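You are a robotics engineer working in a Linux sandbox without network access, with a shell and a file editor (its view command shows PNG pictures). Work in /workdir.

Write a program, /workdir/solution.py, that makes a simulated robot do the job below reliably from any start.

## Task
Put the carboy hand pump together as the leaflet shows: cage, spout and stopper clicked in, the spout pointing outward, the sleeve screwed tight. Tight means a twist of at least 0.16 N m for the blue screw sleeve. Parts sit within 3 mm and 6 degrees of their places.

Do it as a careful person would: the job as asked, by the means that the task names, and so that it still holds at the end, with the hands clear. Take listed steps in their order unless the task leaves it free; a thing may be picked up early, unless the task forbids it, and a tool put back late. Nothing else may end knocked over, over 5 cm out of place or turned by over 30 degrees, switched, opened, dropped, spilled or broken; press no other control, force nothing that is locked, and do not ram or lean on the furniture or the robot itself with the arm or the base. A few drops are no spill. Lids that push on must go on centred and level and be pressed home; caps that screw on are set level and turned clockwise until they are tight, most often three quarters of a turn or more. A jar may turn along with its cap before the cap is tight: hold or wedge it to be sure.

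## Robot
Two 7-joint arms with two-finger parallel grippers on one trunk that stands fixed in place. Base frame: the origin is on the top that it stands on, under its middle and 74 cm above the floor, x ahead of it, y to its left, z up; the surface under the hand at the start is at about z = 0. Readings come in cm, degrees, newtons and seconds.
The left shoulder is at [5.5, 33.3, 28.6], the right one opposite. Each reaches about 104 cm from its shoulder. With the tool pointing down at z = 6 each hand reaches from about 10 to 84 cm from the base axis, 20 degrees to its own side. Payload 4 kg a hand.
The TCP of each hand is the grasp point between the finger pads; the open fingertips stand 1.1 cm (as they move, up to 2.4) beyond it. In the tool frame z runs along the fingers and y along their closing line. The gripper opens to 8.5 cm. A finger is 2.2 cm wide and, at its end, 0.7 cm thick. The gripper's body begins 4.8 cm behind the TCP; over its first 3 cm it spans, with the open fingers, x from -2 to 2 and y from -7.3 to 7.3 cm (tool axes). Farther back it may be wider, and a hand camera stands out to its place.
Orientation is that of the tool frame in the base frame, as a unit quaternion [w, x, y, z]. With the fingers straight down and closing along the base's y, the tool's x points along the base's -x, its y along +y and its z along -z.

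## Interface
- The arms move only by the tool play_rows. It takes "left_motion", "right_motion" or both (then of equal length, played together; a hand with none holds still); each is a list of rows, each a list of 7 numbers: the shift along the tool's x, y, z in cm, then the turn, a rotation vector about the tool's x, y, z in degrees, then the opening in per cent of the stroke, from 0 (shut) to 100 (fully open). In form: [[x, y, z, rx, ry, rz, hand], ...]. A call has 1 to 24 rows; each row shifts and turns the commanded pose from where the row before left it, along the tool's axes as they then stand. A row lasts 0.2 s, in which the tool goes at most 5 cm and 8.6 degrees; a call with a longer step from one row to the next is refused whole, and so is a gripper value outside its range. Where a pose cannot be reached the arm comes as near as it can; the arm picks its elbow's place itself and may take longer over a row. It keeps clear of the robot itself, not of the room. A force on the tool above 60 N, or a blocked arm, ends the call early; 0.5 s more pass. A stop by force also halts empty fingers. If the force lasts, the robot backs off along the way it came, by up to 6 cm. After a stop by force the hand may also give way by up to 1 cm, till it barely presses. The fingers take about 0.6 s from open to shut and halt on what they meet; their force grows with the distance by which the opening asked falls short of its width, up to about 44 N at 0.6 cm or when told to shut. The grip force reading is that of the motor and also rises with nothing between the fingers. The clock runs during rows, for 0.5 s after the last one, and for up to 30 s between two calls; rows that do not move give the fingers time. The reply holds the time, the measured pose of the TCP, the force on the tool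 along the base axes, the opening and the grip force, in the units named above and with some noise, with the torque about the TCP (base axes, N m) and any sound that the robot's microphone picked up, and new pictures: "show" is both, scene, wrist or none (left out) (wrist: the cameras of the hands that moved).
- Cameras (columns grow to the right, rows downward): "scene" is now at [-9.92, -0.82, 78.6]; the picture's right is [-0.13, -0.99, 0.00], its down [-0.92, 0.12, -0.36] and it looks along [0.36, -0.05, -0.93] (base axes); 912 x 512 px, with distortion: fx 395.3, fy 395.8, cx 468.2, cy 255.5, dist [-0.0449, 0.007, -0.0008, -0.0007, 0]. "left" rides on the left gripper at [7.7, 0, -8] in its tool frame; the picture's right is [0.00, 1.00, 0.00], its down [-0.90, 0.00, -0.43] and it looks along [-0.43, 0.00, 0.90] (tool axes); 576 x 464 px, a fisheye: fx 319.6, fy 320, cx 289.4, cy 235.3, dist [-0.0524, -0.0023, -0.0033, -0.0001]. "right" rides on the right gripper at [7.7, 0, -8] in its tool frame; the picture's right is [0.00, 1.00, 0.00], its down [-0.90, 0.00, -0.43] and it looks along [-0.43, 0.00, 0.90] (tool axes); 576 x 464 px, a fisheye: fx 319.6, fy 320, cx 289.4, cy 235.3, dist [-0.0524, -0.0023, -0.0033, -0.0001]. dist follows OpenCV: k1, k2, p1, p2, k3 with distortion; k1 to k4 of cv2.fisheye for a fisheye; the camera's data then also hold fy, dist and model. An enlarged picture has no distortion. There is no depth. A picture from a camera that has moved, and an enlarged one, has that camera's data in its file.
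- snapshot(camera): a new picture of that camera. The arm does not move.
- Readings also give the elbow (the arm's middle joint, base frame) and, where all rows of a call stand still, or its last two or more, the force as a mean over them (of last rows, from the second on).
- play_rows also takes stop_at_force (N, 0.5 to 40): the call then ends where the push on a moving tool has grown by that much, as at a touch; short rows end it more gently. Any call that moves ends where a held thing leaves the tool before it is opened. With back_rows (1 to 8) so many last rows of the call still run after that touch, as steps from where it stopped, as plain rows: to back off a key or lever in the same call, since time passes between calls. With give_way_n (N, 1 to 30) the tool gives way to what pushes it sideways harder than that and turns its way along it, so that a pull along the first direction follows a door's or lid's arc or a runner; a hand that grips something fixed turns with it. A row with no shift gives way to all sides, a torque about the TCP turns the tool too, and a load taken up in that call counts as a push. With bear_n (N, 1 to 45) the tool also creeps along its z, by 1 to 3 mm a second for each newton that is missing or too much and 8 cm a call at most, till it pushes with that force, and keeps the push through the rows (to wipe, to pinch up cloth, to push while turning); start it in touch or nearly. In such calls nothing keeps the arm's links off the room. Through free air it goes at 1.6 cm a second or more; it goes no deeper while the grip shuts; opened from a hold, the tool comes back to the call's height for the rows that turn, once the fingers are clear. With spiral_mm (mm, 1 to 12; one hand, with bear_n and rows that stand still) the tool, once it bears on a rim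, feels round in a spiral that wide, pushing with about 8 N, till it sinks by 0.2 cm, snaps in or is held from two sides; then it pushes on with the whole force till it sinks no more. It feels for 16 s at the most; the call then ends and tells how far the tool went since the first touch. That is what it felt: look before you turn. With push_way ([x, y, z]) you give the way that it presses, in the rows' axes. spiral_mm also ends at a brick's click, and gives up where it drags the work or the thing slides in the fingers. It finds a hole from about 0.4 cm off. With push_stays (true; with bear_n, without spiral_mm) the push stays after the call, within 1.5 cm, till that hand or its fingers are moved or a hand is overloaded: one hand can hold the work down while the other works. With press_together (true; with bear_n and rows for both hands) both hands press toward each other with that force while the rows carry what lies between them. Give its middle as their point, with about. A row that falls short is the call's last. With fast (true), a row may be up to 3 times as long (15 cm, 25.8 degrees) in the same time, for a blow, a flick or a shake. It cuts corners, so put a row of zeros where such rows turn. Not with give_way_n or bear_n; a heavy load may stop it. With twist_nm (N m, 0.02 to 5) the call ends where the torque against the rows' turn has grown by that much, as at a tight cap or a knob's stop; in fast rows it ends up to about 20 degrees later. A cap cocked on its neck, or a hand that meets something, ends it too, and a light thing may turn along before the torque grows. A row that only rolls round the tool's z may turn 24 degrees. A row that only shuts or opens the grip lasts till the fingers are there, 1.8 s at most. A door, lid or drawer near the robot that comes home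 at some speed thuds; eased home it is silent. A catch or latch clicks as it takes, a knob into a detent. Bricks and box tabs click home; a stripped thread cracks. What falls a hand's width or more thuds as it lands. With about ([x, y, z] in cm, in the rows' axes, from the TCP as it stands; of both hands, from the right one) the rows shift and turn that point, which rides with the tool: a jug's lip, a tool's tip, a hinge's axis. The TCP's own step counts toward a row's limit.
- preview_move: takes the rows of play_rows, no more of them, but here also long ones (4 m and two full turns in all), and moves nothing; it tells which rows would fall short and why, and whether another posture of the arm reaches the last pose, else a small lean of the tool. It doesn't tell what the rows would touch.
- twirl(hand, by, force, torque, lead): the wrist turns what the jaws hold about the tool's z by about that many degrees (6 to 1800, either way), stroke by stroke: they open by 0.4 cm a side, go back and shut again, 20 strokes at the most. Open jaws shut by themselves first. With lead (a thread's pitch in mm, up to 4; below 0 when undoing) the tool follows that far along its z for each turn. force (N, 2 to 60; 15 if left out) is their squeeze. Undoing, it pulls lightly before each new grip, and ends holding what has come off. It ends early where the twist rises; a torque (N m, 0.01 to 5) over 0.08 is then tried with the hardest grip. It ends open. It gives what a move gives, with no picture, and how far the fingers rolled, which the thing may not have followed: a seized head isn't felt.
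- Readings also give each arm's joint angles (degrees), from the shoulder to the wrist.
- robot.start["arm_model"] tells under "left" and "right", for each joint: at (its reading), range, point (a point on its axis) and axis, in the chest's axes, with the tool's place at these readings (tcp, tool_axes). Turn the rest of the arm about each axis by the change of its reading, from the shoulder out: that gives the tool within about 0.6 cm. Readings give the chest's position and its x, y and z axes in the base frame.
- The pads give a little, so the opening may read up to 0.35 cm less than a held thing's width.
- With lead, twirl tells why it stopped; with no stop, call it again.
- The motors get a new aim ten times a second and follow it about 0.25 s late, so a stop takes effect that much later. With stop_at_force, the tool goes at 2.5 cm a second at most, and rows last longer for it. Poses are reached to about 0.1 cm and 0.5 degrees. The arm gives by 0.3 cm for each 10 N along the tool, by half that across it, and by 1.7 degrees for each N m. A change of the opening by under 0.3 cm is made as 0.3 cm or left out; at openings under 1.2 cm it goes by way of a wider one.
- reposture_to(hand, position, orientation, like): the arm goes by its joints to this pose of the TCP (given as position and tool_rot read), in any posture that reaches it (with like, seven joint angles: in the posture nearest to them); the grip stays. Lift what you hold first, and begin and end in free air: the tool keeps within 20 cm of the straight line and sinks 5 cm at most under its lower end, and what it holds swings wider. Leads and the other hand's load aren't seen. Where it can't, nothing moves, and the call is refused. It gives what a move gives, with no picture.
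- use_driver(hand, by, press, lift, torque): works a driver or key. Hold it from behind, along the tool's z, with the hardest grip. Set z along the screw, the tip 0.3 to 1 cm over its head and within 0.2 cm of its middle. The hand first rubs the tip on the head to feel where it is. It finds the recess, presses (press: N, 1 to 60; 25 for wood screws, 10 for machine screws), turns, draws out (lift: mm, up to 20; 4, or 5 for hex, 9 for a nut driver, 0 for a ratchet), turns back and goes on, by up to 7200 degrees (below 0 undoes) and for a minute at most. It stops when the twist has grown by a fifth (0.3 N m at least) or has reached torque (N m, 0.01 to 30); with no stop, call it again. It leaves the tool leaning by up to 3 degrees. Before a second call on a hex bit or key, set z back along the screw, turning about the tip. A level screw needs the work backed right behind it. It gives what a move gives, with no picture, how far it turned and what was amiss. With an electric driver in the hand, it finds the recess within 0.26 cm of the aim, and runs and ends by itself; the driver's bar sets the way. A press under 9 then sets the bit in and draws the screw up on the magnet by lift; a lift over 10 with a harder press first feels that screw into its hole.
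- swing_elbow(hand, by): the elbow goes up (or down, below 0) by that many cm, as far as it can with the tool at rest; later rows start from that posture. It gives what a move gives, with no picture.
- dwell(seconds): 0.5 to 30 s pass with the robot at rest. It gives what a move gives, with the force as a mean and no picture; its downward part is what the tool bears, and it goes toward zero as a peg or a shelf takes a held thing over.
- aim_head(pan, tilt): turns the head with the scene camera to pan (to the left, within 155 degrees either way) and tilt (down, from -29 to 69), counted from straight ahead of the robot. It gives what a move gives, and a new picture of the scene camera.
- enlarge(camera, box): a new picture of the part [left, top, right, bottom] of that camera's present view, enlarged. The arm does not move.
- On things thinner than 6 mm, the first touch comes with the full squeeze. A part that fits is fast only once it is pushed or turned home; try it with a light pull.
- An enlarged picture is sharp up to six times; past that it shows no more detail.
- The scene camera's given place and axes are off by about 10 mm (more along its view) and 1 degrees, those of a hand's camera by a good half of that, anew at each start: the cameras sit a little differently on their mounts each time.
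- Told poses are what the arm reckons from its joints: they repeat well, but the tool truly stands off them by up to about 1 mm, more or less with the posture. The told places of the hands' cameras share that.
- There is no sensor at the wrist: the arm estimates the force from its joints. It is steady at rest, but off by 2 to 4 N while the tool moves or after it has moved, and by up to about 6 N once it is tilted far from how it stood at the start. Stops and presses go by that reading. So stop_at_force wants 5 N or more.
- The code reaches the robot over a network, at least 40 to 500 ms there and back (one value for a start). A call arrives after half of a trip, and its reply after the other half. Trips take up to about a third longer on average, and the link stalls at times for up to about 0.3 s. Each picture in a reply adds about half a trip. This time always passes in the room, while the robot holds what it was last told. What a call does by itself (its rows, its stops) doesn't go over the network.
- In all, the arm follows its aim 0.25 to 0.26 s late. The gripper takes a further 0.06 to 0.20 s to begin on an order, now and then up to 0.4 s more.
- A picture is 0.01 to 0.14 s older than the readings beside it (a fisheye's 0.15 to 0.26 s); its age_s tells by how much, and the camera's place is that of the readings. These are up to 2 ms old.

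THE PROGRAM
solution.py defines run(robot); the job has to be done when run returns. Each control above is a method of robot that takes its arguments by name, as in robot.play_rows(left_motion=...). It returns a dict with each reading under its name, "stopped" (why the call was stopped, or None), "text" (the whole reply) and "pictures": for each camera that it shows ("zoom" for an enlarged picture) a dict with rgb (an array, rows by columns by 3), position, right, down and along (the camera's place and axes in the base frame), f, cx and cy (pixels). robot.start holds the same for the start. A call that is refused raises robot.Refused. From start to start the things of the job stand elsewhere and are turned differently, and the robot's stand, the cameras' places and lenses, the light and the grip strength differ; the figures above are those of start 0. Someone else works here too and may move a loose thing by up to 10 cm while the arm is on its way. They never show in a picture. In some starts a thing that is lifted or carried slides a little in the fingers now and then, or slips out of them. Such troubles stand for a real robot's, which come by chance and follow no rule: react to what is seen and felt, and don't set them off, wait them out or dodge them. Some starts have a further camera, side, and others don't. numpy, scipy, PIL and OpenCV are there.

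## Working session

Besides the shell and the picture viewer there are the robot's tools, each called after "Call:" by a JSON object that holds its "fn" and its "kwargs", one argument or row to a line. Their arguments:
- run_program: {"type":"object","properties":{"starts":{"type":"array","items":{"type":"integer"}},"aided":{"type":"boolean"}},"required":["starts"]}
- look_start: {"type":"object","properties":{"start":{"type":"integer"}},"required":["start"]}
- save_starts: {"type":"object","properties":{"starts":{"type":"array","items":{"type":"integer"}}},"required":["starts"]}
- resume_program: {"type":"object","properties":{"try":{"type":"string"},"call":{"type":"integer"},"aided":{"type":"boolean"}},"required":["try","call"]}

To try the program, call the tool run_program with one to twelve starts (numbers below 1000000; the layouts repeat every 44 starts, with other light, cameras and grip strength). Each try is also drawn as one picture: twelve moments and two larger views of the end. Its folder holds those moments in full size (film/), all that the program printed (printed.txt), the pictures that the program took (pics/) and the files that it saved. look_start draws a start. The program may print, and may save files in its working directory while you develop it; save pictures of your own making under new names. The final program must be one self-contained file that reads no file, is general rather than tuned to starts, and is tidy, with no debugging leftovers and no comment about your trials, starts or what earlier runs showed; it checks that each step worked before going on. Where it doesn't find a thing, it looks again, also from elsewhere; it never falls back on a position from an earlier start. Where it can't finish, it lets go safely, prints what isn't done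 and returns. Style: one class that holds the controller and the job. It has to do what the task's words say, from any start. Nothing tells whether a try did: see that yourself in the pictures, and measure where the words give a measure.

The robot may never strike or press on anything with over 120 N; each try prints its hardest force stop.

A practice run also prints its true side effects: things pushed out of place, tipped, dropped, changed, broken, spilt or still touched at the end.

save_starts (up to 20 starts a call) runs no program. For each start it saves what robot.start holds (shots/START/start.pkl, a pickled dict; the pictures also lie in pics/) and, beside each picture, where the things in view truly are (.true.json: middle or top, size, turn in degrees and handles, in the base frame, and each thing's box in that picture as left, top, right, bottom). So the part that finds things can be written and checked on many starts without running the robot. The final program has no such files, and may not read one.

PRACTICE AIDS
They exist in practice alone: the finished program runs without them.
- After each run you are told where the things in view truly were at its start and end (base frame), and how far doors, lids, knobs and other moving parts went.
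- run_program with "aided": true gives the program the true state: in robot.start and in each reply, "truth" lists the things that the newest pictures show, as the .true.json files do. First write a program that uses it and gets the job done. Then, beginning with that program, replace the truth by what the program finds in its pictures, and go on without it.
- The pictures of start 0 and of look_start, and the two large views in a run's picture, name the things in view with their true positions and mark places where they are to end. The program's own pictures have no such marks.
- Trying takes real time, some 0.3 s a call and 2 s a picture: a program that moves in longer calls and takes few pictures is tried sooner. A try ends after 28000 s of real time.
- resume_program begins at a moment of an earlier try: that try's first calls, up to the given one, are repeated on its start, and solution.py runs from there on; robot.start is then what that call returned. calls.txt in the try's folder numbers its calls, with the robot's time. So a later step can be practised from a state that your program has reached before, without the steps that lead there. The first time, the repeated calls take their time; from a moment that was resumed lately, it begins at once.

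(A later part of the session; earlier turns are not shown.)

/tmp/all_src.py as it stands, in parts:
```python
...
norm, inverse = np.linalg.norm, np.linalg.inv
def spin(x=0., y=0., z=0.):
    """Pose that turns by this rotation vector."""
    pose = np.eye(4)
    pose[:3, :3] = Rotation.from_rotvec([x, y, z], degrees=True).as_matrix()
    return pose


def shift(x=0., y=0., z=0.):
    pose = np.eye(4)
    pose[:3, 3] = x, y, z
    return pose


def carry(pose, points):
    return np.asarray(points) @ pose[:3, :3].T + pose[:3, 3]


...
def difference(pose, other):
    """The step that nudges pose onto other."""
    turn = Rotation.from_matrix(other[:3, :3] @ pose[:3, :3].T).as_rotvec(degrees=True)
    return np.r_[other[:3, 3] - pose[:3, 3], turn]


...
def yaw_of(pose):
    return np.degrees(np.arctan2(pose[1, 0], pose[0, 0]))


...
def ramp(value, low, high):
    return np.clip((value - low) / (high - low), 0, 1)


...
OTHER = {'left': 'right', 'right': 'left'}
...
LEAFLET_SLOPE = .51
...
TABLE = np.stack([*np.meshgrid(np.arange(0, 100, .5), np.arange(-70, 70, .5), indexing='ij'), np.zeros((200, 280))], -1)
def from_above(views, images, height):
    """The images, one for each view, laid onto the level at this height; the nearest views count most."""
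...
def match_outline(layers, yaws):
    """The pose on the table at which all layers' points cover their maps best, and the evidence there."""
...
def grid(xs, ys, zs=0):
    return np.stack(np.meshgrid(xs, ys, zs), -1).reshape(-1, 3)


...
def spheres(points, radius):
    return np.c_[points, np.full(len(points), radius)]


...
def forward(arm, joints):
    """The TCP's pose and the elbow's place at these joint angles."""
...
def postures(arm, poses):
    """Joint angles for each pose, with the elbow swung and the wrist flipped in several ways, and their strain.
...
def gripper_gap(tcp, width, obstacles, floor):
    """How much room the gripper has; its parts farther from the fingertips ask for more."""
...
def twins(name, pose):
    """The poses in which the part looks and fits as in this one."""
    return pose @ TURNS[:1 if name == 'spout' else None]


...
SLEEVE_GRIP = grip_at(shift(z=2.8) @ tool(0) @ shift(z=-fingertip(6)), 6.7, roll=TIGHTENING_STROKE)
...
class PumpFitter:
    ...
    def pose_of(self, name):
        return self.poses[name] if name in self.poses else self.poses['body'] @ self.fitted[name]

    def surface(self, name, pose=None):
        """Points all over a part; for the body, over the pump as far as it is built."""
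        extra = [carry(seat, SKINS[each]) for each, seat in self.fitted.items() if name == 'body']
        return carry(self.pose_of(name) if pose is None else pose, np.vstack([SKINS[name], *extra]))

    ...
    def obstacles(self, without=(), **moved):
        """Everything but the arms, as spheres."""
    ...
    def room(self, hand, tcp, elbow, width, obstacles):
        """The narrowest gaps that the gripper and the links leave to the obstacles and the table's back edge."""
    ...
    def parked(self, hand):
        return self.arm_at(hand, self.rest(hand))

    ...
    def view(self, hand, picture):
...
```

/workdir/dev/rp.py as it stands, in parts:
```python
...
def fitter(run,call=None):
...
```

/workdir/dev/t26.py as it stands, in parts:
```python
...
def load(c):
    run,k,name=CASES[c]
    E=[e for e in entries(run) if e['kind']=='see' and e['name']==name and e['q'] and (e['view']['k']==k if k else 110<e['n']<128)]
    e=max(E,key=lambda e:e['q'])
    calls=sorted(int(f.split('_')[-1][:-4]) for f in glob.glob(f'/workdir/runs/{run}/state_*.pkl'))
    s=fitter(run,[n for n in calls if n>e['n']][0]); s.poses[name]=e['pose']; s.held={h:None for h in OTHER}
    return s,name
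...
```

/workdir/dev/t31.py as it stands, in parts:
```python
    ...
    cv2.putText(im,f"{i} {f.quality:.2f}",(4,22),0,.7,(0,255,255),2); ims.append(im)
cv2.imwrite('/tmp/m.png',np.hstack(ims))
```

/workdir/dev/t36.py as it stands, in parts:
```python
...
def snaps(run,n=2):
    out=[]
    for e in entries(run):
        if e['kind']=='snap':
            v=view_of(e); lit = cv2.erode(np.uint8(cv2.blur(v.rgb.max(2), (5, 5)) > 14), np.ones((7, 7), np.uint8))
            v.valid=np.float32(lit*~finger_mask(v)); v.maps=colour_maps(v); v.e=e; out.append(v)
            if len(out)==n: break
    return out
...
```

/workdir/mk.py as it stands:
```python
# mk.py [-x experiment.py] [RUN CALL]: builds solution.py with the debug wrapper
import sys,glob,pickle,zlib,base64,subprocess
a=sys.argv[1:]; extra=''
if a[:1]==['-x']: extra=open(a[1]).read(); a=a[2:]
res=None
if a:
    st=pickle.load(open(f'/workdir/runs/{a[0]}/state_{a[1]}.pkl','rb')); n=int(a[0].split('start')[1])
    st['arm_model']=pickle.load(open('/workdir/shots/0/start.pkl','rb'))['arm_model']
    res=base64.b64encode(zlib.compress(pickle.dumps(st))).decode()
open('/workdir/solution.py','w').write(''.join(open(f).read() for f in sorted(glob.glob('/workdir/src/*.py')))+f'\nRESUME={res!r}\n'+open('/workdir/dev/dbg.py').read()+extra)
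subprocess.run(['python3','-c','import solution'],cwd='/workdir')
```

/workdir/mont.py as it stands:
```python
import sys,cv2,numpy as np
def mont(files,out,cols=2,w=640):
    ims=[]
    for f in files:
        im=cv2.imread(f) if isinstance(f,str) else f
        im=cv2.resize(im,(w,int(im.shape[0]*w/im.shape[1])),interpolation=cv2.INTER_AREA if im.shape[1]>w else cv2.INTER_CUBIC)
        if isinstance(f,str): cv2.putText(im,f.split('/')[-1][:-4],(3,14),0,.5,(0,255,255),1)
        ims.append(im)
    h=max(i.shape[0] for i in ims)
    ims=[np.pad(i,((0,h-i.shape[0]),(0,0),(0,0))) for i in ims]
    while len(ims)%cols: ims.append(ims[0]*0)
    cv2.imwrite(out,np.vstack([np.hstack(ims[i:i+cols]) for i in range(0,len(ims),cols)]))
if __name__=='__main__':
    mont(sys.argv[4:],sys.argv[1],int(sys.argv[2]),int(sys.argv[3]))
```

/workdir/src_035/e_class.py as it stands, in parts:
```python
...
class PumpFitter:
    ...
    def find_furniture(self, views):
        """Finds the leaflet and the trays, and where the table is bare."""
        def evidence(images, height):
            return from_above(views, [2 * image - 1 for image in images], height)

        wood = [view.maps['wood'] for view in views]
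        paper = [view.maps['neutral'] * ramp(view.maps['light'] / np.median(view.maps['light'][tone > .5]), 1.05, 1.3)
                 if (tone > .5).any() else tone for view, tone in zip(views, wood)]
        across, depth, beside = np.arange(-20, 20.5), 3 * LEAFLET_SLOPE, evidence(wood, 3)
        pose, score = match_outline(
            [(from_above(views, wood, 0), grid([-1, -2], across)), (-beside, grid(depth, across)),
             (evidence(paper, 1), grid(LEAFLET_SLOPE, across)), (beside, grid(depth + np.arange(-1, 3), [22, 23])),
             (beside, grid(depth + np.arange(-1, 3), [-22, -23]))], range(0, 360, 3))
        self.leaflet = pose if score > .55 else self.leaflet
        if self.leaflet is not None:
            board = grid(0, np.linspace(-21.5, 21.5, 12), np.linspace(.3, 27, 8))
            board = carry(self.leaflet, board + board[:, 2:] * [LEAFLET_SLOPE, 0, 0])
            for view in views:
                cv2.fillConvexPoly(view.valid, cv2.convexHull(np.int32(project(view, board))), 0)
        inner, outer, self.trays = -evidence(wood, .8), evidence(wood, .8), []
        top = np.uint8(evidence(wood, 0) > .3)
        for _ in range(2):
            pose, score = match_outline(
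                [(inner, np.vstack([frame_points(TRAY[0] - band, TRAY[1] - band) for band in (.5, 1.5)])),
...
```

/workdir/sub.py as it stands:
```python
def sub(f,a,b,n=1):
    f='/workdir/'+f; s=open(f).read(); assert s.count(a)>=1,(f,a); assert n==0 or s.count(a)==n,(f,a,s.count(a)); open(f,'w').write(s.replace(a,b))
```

```bash
cd /workdir/dev; cat > t37.py <<'EOF'
from t36 import *
rows=[]
for run in sys.argv[1:]:
    V=snaps(run); wood=[v.maps['wood'] for v in V]
    paper = [view.maps['neutral'] * ramp(view.maps['light'] / np.median(view.maps['light'][tone > .5]), 1.05, 1.3) for view, tone in zip(V, wood)]
    ims=[]
    for v,w,p in zip(V,wood,paper):
        ims+= [np.uint8(np.clip(v.rgb[...,::-1],0,255)), np.uint8(np.dstack([p,p*0+v.maps['neutral']*.3,w])*255*v.valid[...,None])]
    im=cv2.resize(np.hstack(ims),None,fx=.75,fy=.75,interpolation=cv2.INTER_AREA); cv2.putText(im,run,(4,20),0,.6,(0,255,255),2); rows.append(im)
cv2.imwrite('/tmp/m.png',np.vstack(rows))
EOF
python3 t37.py 035_start47 035_start48 035_start72 032_start32 032_start39
```

```text
(no output)
```

View /tmp/m.png

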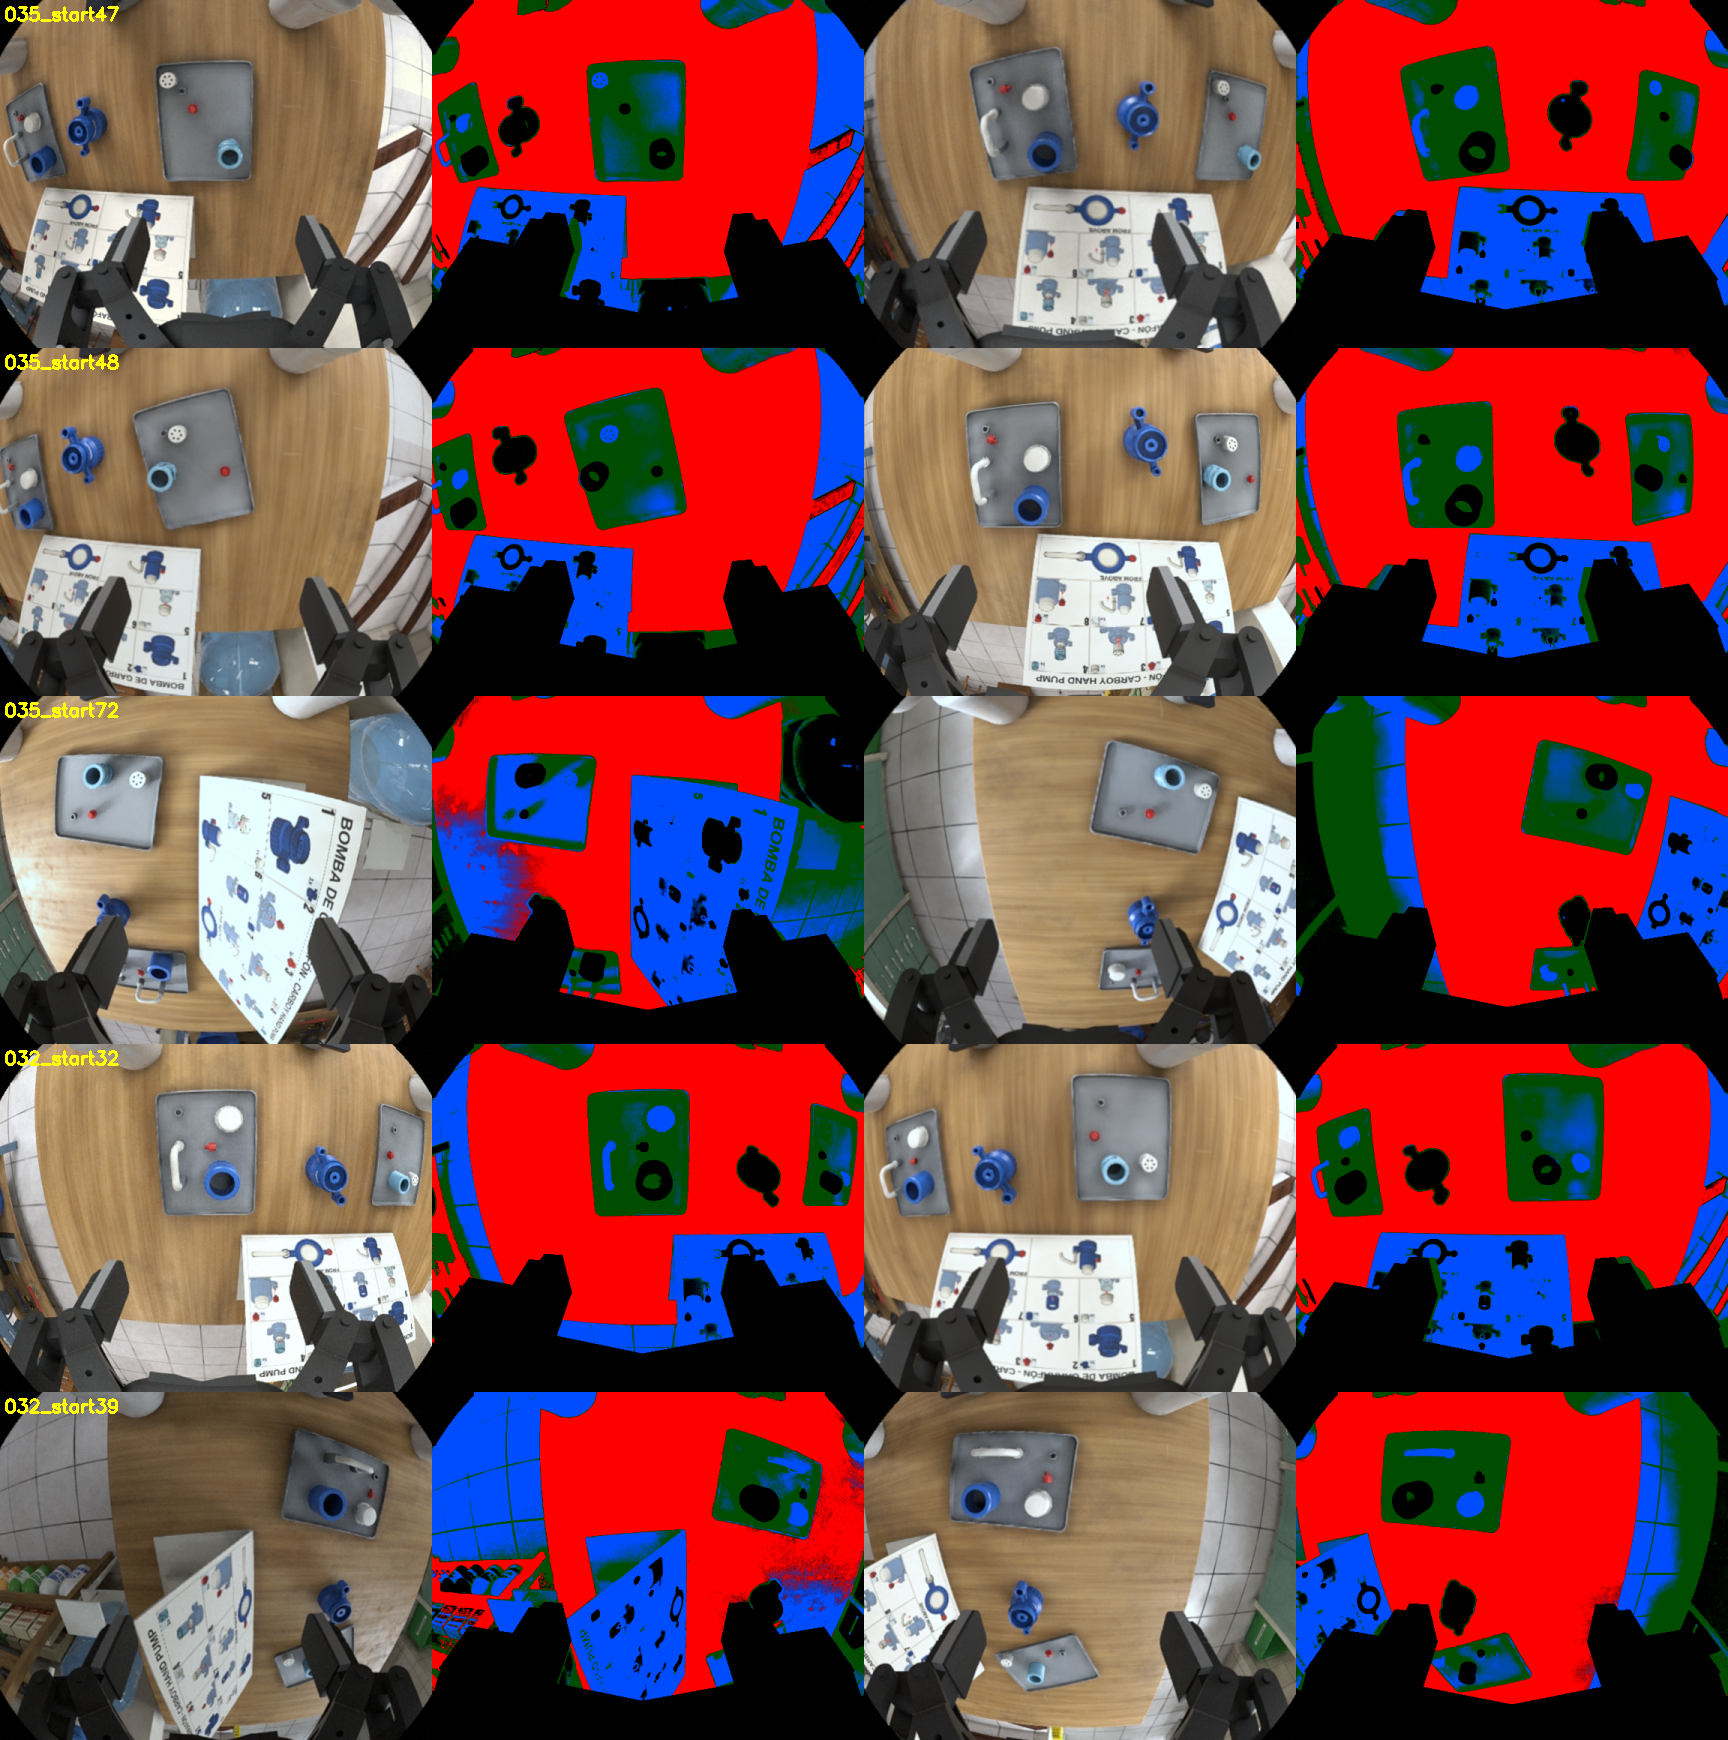

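```bash
cd /workdir/dev; ls ../shots | tr '\n' ' '; cat > t38.py <<'EOF'
from t36 import *
import re
TR={}
for d in glob.glob('/workdir/runs/0[23]*'):
    n=int(d.split('start')[1])%44
    try:
        for l in open(d+'/log.txt'):
            m=re.findall(r'\(\[(-?[\d.]+), (-?[\d.]+)\], (-?[\d.]+)\)',l) if '] leaflet' in l else None
            if m and len(m)==3: pass
    except Exception: pass
    try:
        for e in pickle.load(open(d+'/log.pkl','rb')):
            if 'leaflet' in e.get('all',{}): t=e['all']['leaflet']; TR[n]=shift(*t['centre'][:2])@spin(z=t['yaw']+90)@shift(-9.6); break
    except Exception: pass
print(sorted(TR))
data=[]
for run in sorted(os.path.basename(d) for p in ('030','031','032','034','035') for d in glob.glob(f'/workdir/runs/{p}*')):
    try: V=snaps(run,4)
    except Exception: continue
    for v in V: del v.e; v.rgb=np.zeros(v.rgb.shape,bool); v.maps={k:np.float16(v.maps[k]) for k in('wood','neutral','light')}; v.valid=np.uint8(v.valid)
    for k in (0,2):
        if len(V)>=k+2: data.append((run,k,V[k:k+2]))
pickle.dump((TR,data),open('/tmp/leaf.pkl','wb')); print(len(data))
EOF
python3 t38.py; ls ../runs/032_start32; grep -l leaflet ../runs/032_start32/*.* 
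```

```text
0 1 10 11 12 13 14 15 16 17 18 19 2 20 21 22 23 24 25 26 27 3 4 5 6 7 8 9 [0, 1, 2, 3, 4, 5, 6, 7, 8, 9, 10, 11, 12, 13, 14, 15, 16, 17, 18, 19, 20, 21, 22, 23, 24, 25, 26, 27, 28, 30, 33, 34, 35, 38, 39]
108
calls.txt
film
film.png
log.pkl
log.txt
pics
printed.txt
solution.py
state_100.pkl
state_127.pkl
state_170.pkl
state_197.pkl
state_225.pkl
state_353.pkl
state_412.pkl
../runs/032_start32/log.txt
../runs/032_start32/solution.py
../runs/032_start32/state_100.pkl
../runs/032_start32/state_127.pkl
../runs/032_start32/state_170.pkl
../runs/032_start32/state_197.pkl
../runs/032_start32/state_225.pkl
../runs/032_start32/state_353.pkl
../runs/032_start32/state_412.pkl
```

```bash
cd /workdir/dev; cat > t39.py <<'EOF'
from rp import *
TR,data=pickle.load(open('/tmp/leaf.pkl','rb'))
def find(views):
    def evidence(images, height):
        return from_above(views, [2 * image - 1 for image in images], height)
    wood = [view.maps['wood'] for view in views]
    paper = [view.maps['neutral'] * ramp(view.maps['light'] / np.median(view.maps['light'][tone > .5]), 1.05, 1.3)
             if (tone > .5).any() else tone for view, tone in zip(views, wood)]
    across, depth, beside = np.arange(-20, 20.5), 3 * LEAFLET_SLOPE, evidence(wood, 3)
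    ends=np.outer([1,-1],[22,23,24,25])
    layers=[(from_above(views, wood, 0), grid([-1, -2], across)), (-beside, grid(depth, across)),
             (evidence(paper, 1), grid(LEAFLET_SLOPE, across)), (evidence(paper, 12), grid(12*LEAFLET_SLOPE, across)),
            (.5+beside/2, grid(depth + np.arange(-1, 2), ends))]
    layers[3]=(.5+layers[3][0]/2,layers[3][1])
    p,sc=match_outline(layers, range(0, 360, 3))
    return p,sc,[round(float(np.mean(ev[tuple(np.clip(np.int32(np.round(2*(carry(p,pts)[:,:2]-TABLE[0,0,:2]))),0,[199,279]).T)])),2) for ev,pts in layers]
S=[]
for run,k,V in data:
    V=[Record(**{**vars(v),'maps':{a:np.float32(b) for a,b in v.maps.items()},'valid':np.float32(v.valid)}) for v in V]
    p,sc,t=find(V); n=int(run.split('start')[1])%44
    d=difference(np.eye(4),inverse(TR[n])@p)[[0,1,5]] if n in TR else None
    S.append(sc)
    if d is None or sc<.75 or (abs(d)>[1.2,1.5,3]).any(): print(run,k,p[:2,3],round(yaw_of(p)),f'{sc:.2f}',t,d)
print(np.sort(S)[:20],np.median(S))
EOF
python3 t39.py
```

```text
030_start10 0 [45.  -2.5] 0 0.86 [1.0, 1.0, 0.91, 0.79, 0.99] [-0.34  0.48  3.  ]
030_start10 2 [45.5 -3.5] 0 0.84 [0.95, 1.0, 0.9, 0.77, 1.0] [ 0.21 -0.49  3.  ]
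030_start27 0 [43.5  5. ] 3 0.84 [0.94, 1.0, 0.82, 0.78, 0.95] [-0.31  0.53  4.  ]
030_start3 2 [45.  -8.5] 0 0.83 [0.98, 0.88, 0.89, 0.75, 0.99] [-0.09 -0.51  3.  ]
031_start22 0 [46.  -0.5] 6 0.86 [0.91, 1.0, 0.81, 0.82, 0.98] [ 0.58 -0.39  4.  ]
032_start29 0 [44.5  3. ] 0 0.89 [0.99, 1.0, 0.95, 0.82, 0.99] None
032_start29 2 [43.5  4. ] 0 0.91 [1.0, 1.0, 0.91, 0.86, 0.99] None
032_start30 2 [40.5 -3.5] 6 0.83 [0.88, 1.0, 0.78, 0.77, 0.98] [ 0.07 -0.3   3.  ]
032_start31 0 [45.   3.5] 6 0.88 [0.98, 1.0, 0.91, 0.82, 0.99] None
032_start31 2 [46.   3.5] 6 0.88 [0.97, 0.9, 0.87, 0.85, 0.99] None
032_start32 0 [44.5  8.5] 0 0.82 [1.0, 1.0, 1.0, 0.72, 0.9] None
032_start32 2 [44.5  6.5] 0 0.90 [1.0, 1.0, 0.99, 0.85, 0.95] None
032_start33 0 [46.5  2.5] 0 0.79 [0.84, 1.0, 0.77, 0.72, 0.99] [ 1.   -0.25  3.  ]
032_start33 2 [45.5  2. ] 0 0.86 [0.9, 1.0, 0.88, 0.81, 0.99] [ 0.03 -0.8   3.  ]
032_start36 0 [43.5 -4.5] 0 0.85 [1.0, 1.0, 0.96, 0.75, 1.0] None
032_start36 2 [45.  -5.5] 3 0.87 [1.0, 1.0, 0.85, 0.81, 0.99] None
032_start37 0 [45.   1.5] 0 0.85 [0.98, 1.0, 0.81, 0.78, 0.99] None
032_start37 2 [45.  1.] 0 0.83 [1.0, 1.0, 0.99, 0.72, 1.0] None
034_start30 0 [41. -4.] 6 0.83 [0.89, 1.0, 0.81, 0.79, 0.9] [ 0.54 -0.83  3.  ]
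034_start7 0 [44.  12.5] 90 0.76 [0.91, 1.0, 0.66, 0.79, 0.94] [-1.5  0.9  0. ]
035_start47 2 [45.5 -8.5] -3 0.71 [0.77, 0.98, 0.61, 0.84, 0.83] [ 0.41 -0.48 -0.  ]
035_start54 0 [45.5 -3. ] 0 0.84 [0.96, 1.0, 0.87, 0.77, 1.0] [0.19 0.01 3.  ]
035_start55 0 [45.  0.] 3 0.84 [0.89, 1.0, 0.82, 0.79, 0.98] [0.4 0.4 3. ]
035_start55 2 [45. -1.] 3 0.85 [0.88, 1.0, 0.83, 0.8, 0.98] [ 0.4 -0.6  3. ]
[0.71 0.76 0.76 0.77 0.79 0.79 0.8  0.8  0.8  0.8  0.81 0.81 0.81 0.81 0.81 0.81 0.82 0.82 0.82 0.82] 0.8410797
```

```bash
cd /workdir; cat > e1.py <<'EOF'
from sub import sub
sub('src/e_class.py','''        pose, score = match_outline(
            [(from_above(views, wood, 0), grid([-1, -2], across)), (-beside, grid(depth, across)),
             (evidence(paper, 1), grid(LEAFLET_SLOPE, across)), (beside, grid(depth + np.arange(-1, 3), [22, 23])),
             (beside, grid(depth + np.arange(-1, 3), [-22, -23]))], range(0, 360, 3))
        self.leaflet = pose if score > .55 else self.leaflet
''','''        pose, score = match_outline(
            [(from_above(views, wood, 0), grid([-1, -2], across)), (-beside, grid(depth, across)),
             (evidence(paper, 1), grid(LEAFLET_SLOPE, across)),
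             (.5 + evidence(paper, 12) / 2, grid(12 * LEAFLET_SLOPE, across)),
             (.5 + beside / 2, grid(depth + np.arange(-1, 2), np.outer([1, -1], range(22, 26))))], range(0, 360, 2))
        self.leaflet = pose if score > .5 else self.leaflet
''')
EOF
python3 e1.py; W=200 ./lg 035_start49 455 600 "see#.*body" | head -70; echo ....;  W=200 ./lg 035_start44 425 520 "see#.*body" | head -50
```

```text
[455] glide right STOP off [-0.01 -0. 0.09] F [-0.7 0.7 1.1] w 2.01
[458] see#105 r stopper 1 [30.4 -35.1 1.19] yaw -118 lean 90 q 0.91 share 0.84 sc 4.9 err [0.03 0.03 -0.01] tilt 90/90
[458] see#105 r stopper 26 [30.4 -35.1 1.19] yaw -118 lean 90 q 0.91 share 0.84 sc 4.9 err [0.03 0.03 -0.01] tilt 90/90
[458] unseen#105 stopper
[458] PUT [30.5 -35.13 1.2] 90
[458] PLAN stopper 6 ('right', 'cost 8.3 pitch 45', ([-1.91, 0. , 2.78]), ([0., 0., 120.]), 5) 17.5s
[459] route right [23.78 -20.13 16.76] [35 1 0 136 0 43 -27] 3 0.1s
[469] glide right off [0. -0.03 0.04] F [-0.8 0.2 -1.6] w 5.95
[472] MOVED [0.1 -0.02 -0.08 0.17 0.25 -0.23]
[472] PLAN stopper 6 ('right', 'cost 6.6 pitch 45', ([-1.91, 0. , 2.78]), None, 5) 0.4s
[472] PICK stopper right open 2.9 pitch 45 lean 45
[473] route right [29.12 -37.47 7.11] [-62 41 0 140 123 -44 1] 4 0.2s
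[481] see#108 r stopper 1 [30.4 -35.15 1.26] yaw -118 lean 90 q 0.90 share 0.85 sc 5.7 err [0.03 -0.03 0.06] tilt 90/90
[486] held#109 stopper w 1.56 (([0.02, 0.05, -0.01, -0.12, -0.15, 0.12]), 'q 0.75', 'err [0.02 -0.11 0.04] tilt 90/90')
[486] route right [22.93 -26.39 11.33] [-28 32 0 136 -33 54 -9] 4 0.2s
[494] route left [27.49 -11.45 16.09] [48 27 0 110 -47 39 -79] 2 0.1s
[506] held#113 stopper w 1.56 (([0.01, 0.03, 0. , -0.09, -0.1 , 0.08]), 'q 0.77', 'err [0.02 -0.09 0.1] tilt 0/2')
[508] glide right STOP off [-0.06 -0.09 1.24] F [0. -0.3 -0.2] w 1.56
[509] bear right 9 {'spiral_mm': 2} moved [0.06 0.1 -0.53] F [-2.1 -4.9 9.9] other [-0.9 2.4 1.4]
[516] SEAT#115 stopper [0.02 -0.05 0.11 -0.14 0.48 -0.] q 0.97 share 0.66 ('true', ([-4.78, 0.06, 5.9]), 0, 'yaw', -147.0, 'bodytilt', 0)
[516] PLAN stopper 10 ('left', 'cost 3.3 pitch 3', ([-0.87, 0. , 4.82]), ([0., 0., -90.]), 5) 3.2s
[516] PRINT stopper: no hand can turn the sleeve
[516] SETBACK
[526] STEP stopper
[526] route left [28. 32.86 36.] [0 -13 0 108 0 85 50] 2 0.1s
[529] route right [22.89 -26.08 15.96] [0 2 0 140 -18 47 -46] 2 0.0s
[535] SEAT#117 stopper [-0. -0. -0.01 -1.33 0.89 -0.] q 0.98 share 0.48 ('true', ([-4.78, 0.06, 5.9]), 0, 'yaw', -147.0, 'bodytilt', 0)
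[535] PLAN stopper 10 ('left', 'cost 3.3 pitch 3', ([-0.87, 0. , 4.82]), ([-0., 0., -90.]), 5) 3.2s
[535] PRINT stopper: no hand can turn the sleeve
[535] SETBACK
[541] STEP stopper
[541] route right [27.93 -18.88 36.] [32 -7 0 103 0 84 148] 2 0.0s
[545] route left [27.93 18.88 36.] [33 -7 0 103 0 84 148] 2 0.0s
[548] leaflet (([45. , -2.5]), 0) trays [(([29., -37.]), 6), (([23., 11.]), 8)] [([54.5, -2.4], -92.0), ([29.1, -36.7], -84.0), ([22.9, 11.3], -83.0)]
[549] route left [28. 32.86 36.] [0 -13 0 108 0 85 50] 2 0.0s
[551] route right [22.91 -26.06 15.94] [0 2 0 140 -18 47 -46] 2 0.1s
[558] SEAT#122 stopper [0. -0.01 0.04 -1.23 0.88 -0.] q 0.98 share 0.50 ('true', ([-4.78, 0.06, 5.9]), 0, 'yaw', -147.0, 'bodytilt', 0)
[558] PLAN stopper 10 ('left', 'cost 3.3 pitch 3', ([-0.87, 0. , 4.82]), ([-0., 0., -90.]), 5) 3.3s
[558] PRINT stopper: no hand can turn the sleeve
[558] SETBACK
[564] STEP stopper
[564] route right [38. -32.86 51.] [0 -15 0 87 0 83 50] 2 0.0s
[567] route left [21.89 -26.49 15.92] [77 64 0 27 4 103 14] 5 5.1s
[581] SEAT#124 stopper [-0. -0.02 0.03 -0.07 1.25 0.] q 0.92 share 0.49 ('true', ([-4.78, 0.06, 5.9]), 0, 'yaw', -147.0, 'bodytilt', 0)
[581] PLAN stopper 10 ('left', 'cost 3.3 pitch 3', ([-0.87, 0. , 4.82]), ([0., 0., -90.]), 5) 3.0s
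[582] route left [23.84 -20.34 16.7] [71 41 0 73 0 66 26] 2 0.0s
[591] glide left off [0. 0.02 0.01] F [-1.3 -0.8 -0.6] w 5.95
[594] MOVED [-0.27 0.02 -0. 0.03 -0.04 0.33]
[594] PLAN stopper 10 ('left', 'cost 1.8 pitch 3', ([-0.87, 0. , 4.82]), None, 5) 0.7s
[594] route left [38. 32.86 51.] [0 -15 0 87 0 83 50] 2 0.1s
[600] route right [32.68 -23.74 16.09] [5 28 0 109 -14 71 -19] 2 0.0s
....
[426] route left [32.18 -24.51 7.32] [62 48 0 81 -10 38 -58] 3 0.3s
[433] see#103 l stopper 1 [30.73 -25.01 1.08] yaw 6 lean 90 q 0.95 share 0.80 sc 6.7 err [-0.17 0.02 -0.12] tilt 90/90
[438] held#104 stopper w 1.6 (([-0.01, -0.01, 0.01, 0. , -0.05, 0.01]), 'q 0.91', 'err [-0.14 0.08 -0.06] tilt 90/90')
[438] route left [26.35 -17.78 8.45] [68 45 0 82 0 53 -98] 4 0.0s
[438] route left [26.35 -17.78 8.45] [68 45 0 82 0 53 -98] 4 0.0s
[442] held#105 stopper w 1.56 (([-0.08, 0.05, -0.02, 0. , 0.02, 0.03]), 'q 0.92', 'err [-0.1 -0.04 -0.09] tilt 90/90')
[444] glide left off [-0.09 -0.05 -0.02] F [-1.1 -1.5 0.9] w 1.56
[445] glide left off [-0.02 0.01 0.01] F [-0.1 -1.9 1.5] w 1.56
[448] see#106 l stopper 1 [25.18 -18.33 1.14] yaw -150 lean 90 q 0.94 share 0.85 sc 6.8 err [-0.05 0.07 -0.06] tilt 90/90
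[448] see#106 l stopper 26 [25.18 -18.33 1.14] yaw -150 lean 90 q 0.94 share 0.84 sc 6.8 err [-0.05 0.07 -0.06] tilt 90/90
[448] see#106 l stopper 1 [26.53 -17.56 0.32] yaw 0 lean 0 q 0.60 share 0.72 sc 2.0 err [0.43 0.33 0.12] tilt 0/90
[448] PUT [25.13 -18.5 1.2] 90
[448] PLAN stopper 24 ('left', 'cost 8.1 pitch 60', ([-2.23, 0. , 2.24]), ([0., 0., 15.]), 0) 61.7s
[449] route left [19.33 8.91 16.8] [61 8 0 128 0 44 -111] 2 0.0s
[458] glide left off [0.05 -0.02 0.] F [0.2 -0.8 -2.8] w 6.0
[461] MOVED [0.15 -0.09 -0.09 -0.2 0.09 -0.58]
[461] PLAN stopper 24 ('left', 'cost 7.0 pitch 60', ([-2.23, 0. , 2.24]), None, 0) 1.0s
[461] PICK stopper left open 2.9 pitch 60 lean 30
[462] route left [27.03 -17.31 7.44] [51 50 0 84 -36 57 122] 3 0.1s
[468] see#109 l stopper 1 [25.32 -18.27 1.17] yaw 29 lean 90 q 0.86 share 0.89 sc 5.7 err [0.09 0.12 -0.03] tilt 90/90
[473] held#110 stopper w 1.6 (([-0.04, 0.16, -0.05, -0.05, -0.19, 0.09]), 'q 0.76', 'err [0.05 0.09 -0.01] tilt 90/90')
[473] PRINT stopper: the stopper cannot be brought to its seat
[473] SETBACK
[474] route left [28.99 -16.22 8.48] [52 57 0 64 -24 80 136] 2 0.0s
[474] route left [28.99 -16.22 8.48] [52 57 0 64 -24 80 136] 2 0.0s
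[476] held#111 stopper w 1.6 (([0.14, -0.06, -0.03, -0.05, -0.18, 0.09]), 'q 0.74', 'err [0.1 0.08 0.04] tilt 90/90')
[478] glide left off [-0.05 0.07 -0.04] F [-0.5 -0.7 2.7] w 1.6
[479] glide left off [-0.01 0.05 0.13] F [-0.3 -0.2 3.6] w 1.6
[482] see#112 l stopper 1 [26.99 -15.94 1.2] yaw -4 lean 90 q 0.87 share 0.86 sc 5.6 err [0.08 0.12 0.] tilt 90/90
[482] see#112 l stopper 26 [26.99 -15.94 1.2] yaw -4 lean 90 q 0.87 share 0.86 sc 5.6 err [0.08 0.12 0.] tilt 90/90
[482] see#112 l stopper 1 [28.27 -15.97 0.4] yaw -175 lean 3 q 0.58 share 0.49 sc 1.7 err [0.41 0.12 0.2] tilt 3/90
[482] PUT [27. -16. 1.2] 90
[484] STEP stopper
[484] route left [28.06 -14.42 11.13] [61 34 0 102 -14 32 -140] 2 0.1s
[490] see#113 l stopper 1 [26.92 -15.96 1.24] yaw -3 lean 90 q 0.88 share 0.88 sc 4.6 err [0.02 0.1 0.04] tilt 90/90
[490] see#113 l stopper 26 [26.92 -15.96 1.23] yaw -3 lean 90 q 0.88 share 0.86 sc 4.5 err [0.02 0.1 0.03] tilt 90/90
[490] unseen#113 stopper
[490] PLAN stopper 22 ('left', 'cost 7.3 pitch 60', ([-2.23, 0. , 2.24]), None, 0) 28.7s
[490] PICK stopper left open 2.9 pitch 60 lean 30
[491] route left [29.06 -16.14 7.47] [52 59 0 62 -23 80 138] 2 0.1s
[496] see#114 l stopper 1 [27.04 -15.97 1.24] yaw -3 lean 90 q 0.87 share 0.89 sc 6.0 err [0.14 0.08 0.04] tilt 90/90
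[501] held#115 stopper w 1.56 (([0.09, -0. , 0. , 0.02, -0.19, -0.03]), 'q 0.81', 'err [0.08 0.09 0.09] tilt 90/90')
[501] route left [22.78 15.11 11.03] [-12 46 0 136 -52 59 2] 4 0.3s
[510] route right [15.65 1.2 16.22] [34 16 -51 128 36 31 132] 2 0.1s
```

```bash
cd /workdir/dev; cat > t40.py <<'EOF'
from rp import *
s=fitter('035_start49',526); s.setbacks=1
print(s.poses.keys(),s.fitted.keys(),s.poses['body'][:3,3],yaw_of(s.poses['body']))
pump = spheres(s.surface('body'), .03)
poses = twins('sleeve', s.pose_of('sleeve')) @ SLEEVE_GRIP.pose
print([round(float(gripper_gap(pose, 7.6, pump, 0)),2) for pose in poses])
for hand in OTHER:
    j,st=postures(s.arms[hand],poses); print(hand,st.min(1))
    obs=np.r_[s.obstacles(['body']),s.parked(OTHER[hand])]
    print(np.array([s.room(hand,p,forward(s.arms[hand],j[i,st[i].argmin()])[1],7.6,obs) for i,p in enumerate(poses)]).T, j[0,3])
print(s.arms['right'].limits)
EOF
python3 t40.py
```

```text
dict_keys(['body']) dict_keys(['valve', 'cage', 'bellows', 'top', 'sleeve', 'spout', 'stopper']) [ 23.92 -20.31   0.04] 67.5875652751943
[0.72, 0.72, 0.72, 0.72, 0.72, -0.29, -0.44, -0.29, 0.72, 0.72, 0.72, 0.72, 0.72, 0.72, 0.72, 0.72, 0.72, -0.29, -0.44, -0.29, 0.72, 0.72, 0.72, 0.72]
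left [0.57 0.57 0.57 0.57 0.57 0.57 0.57 0.57 0.57 0.57 0.57 0.57 0.58 0.73 1.12 1.39 0.85 0.65 0.57 0.57 0.57 0.57 0.57 0.57]
[[3.   3.   3.   3.   3.   3.   3.   3.   3.   3.   3.   3.   3.   3.   3.   3.   3.   3.   3.   3.   3.   3.   3.   3.  ]
 [0.15 0.15 0.15 0.15 0.15 0.15 0.15 0.15 0.15 0.15 0.15 0.15 0.15 0.06 0.06 0.15 0.15 0.15 0.15 0.15 0.15 0.15 0.15 0.15]] [71.39 44.85 -0.   77.41 -0.03 57.75 41.03]
right [inf inf inf inf inf inf inf inf inf inf inf inf inf inf inf inf inf inf inf inf inf inf inf inf]
[[ 3.   3.   3.   3.   3.   3.   3.   3.   3.   3.   3.   3.   3.   3.   3.   3.   3.   3.   3.   3.   3.   3.   3.   3. ]
 [-2.6 -2.6 -2.6 -2.6 -2.6 -2.6 -2.6 -2.6 -2.6 -2.6 -2.6 -2.6 -2.6 -2.6 -2.6 -2.6 -2.6 -2.6 -2.6 -2.6 -2.6 -2.6 -2.6 -2.6]] [  35.24   11.16   -0.    142.73   -0.04   26.14 -147.62]
[[-175.  175.]
 [-126.  126.]
 [-175.  175.]
 [   2.  145.]
 [-175.  175.]
 [-117.  117.]
 [-175.  175.]]
```

```bash
cd /workdir/dev; python3 t36.py 035_start47 035_start72 032_start32 032_start39 | cut -c1-120; cd ..; python3 mk.py; rm -rf runs/033_*/pics runs/029_*/pics
```

```text
032_start32 [44.5  7.5] 2 0.84 [1.0, 1.0, 0.94, 0.77, 0.89] trays [0.87, 0.87] paper/wood [-0.01 -0.01] [ 0.23 -0.37] [-
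032_start39 [ 53.5 -11. ] -84 0.84 [0.84, 1.0, 0.81, 0.84, 0.83] trays [0.76, 0.64] paper/wood [-0.02 -0.01] [ 0.19 -0.2
035_start47 [45. -7.] -2 0.83 [1.0, 0.99, 0.96, 0.76, 0.78] trays [0.87, 0.82] paper/wood [ 0.01 -0.03] [ 0.23 -0.35] [ 
035_start72 [43.5 15. ] 88 0.89 [1.0, 1.0, 0.92, 0.85, 0.87] trays [0.77, 0.65] paper/wood [-0.09  0.06] [ 0.18 -0.33] [
```

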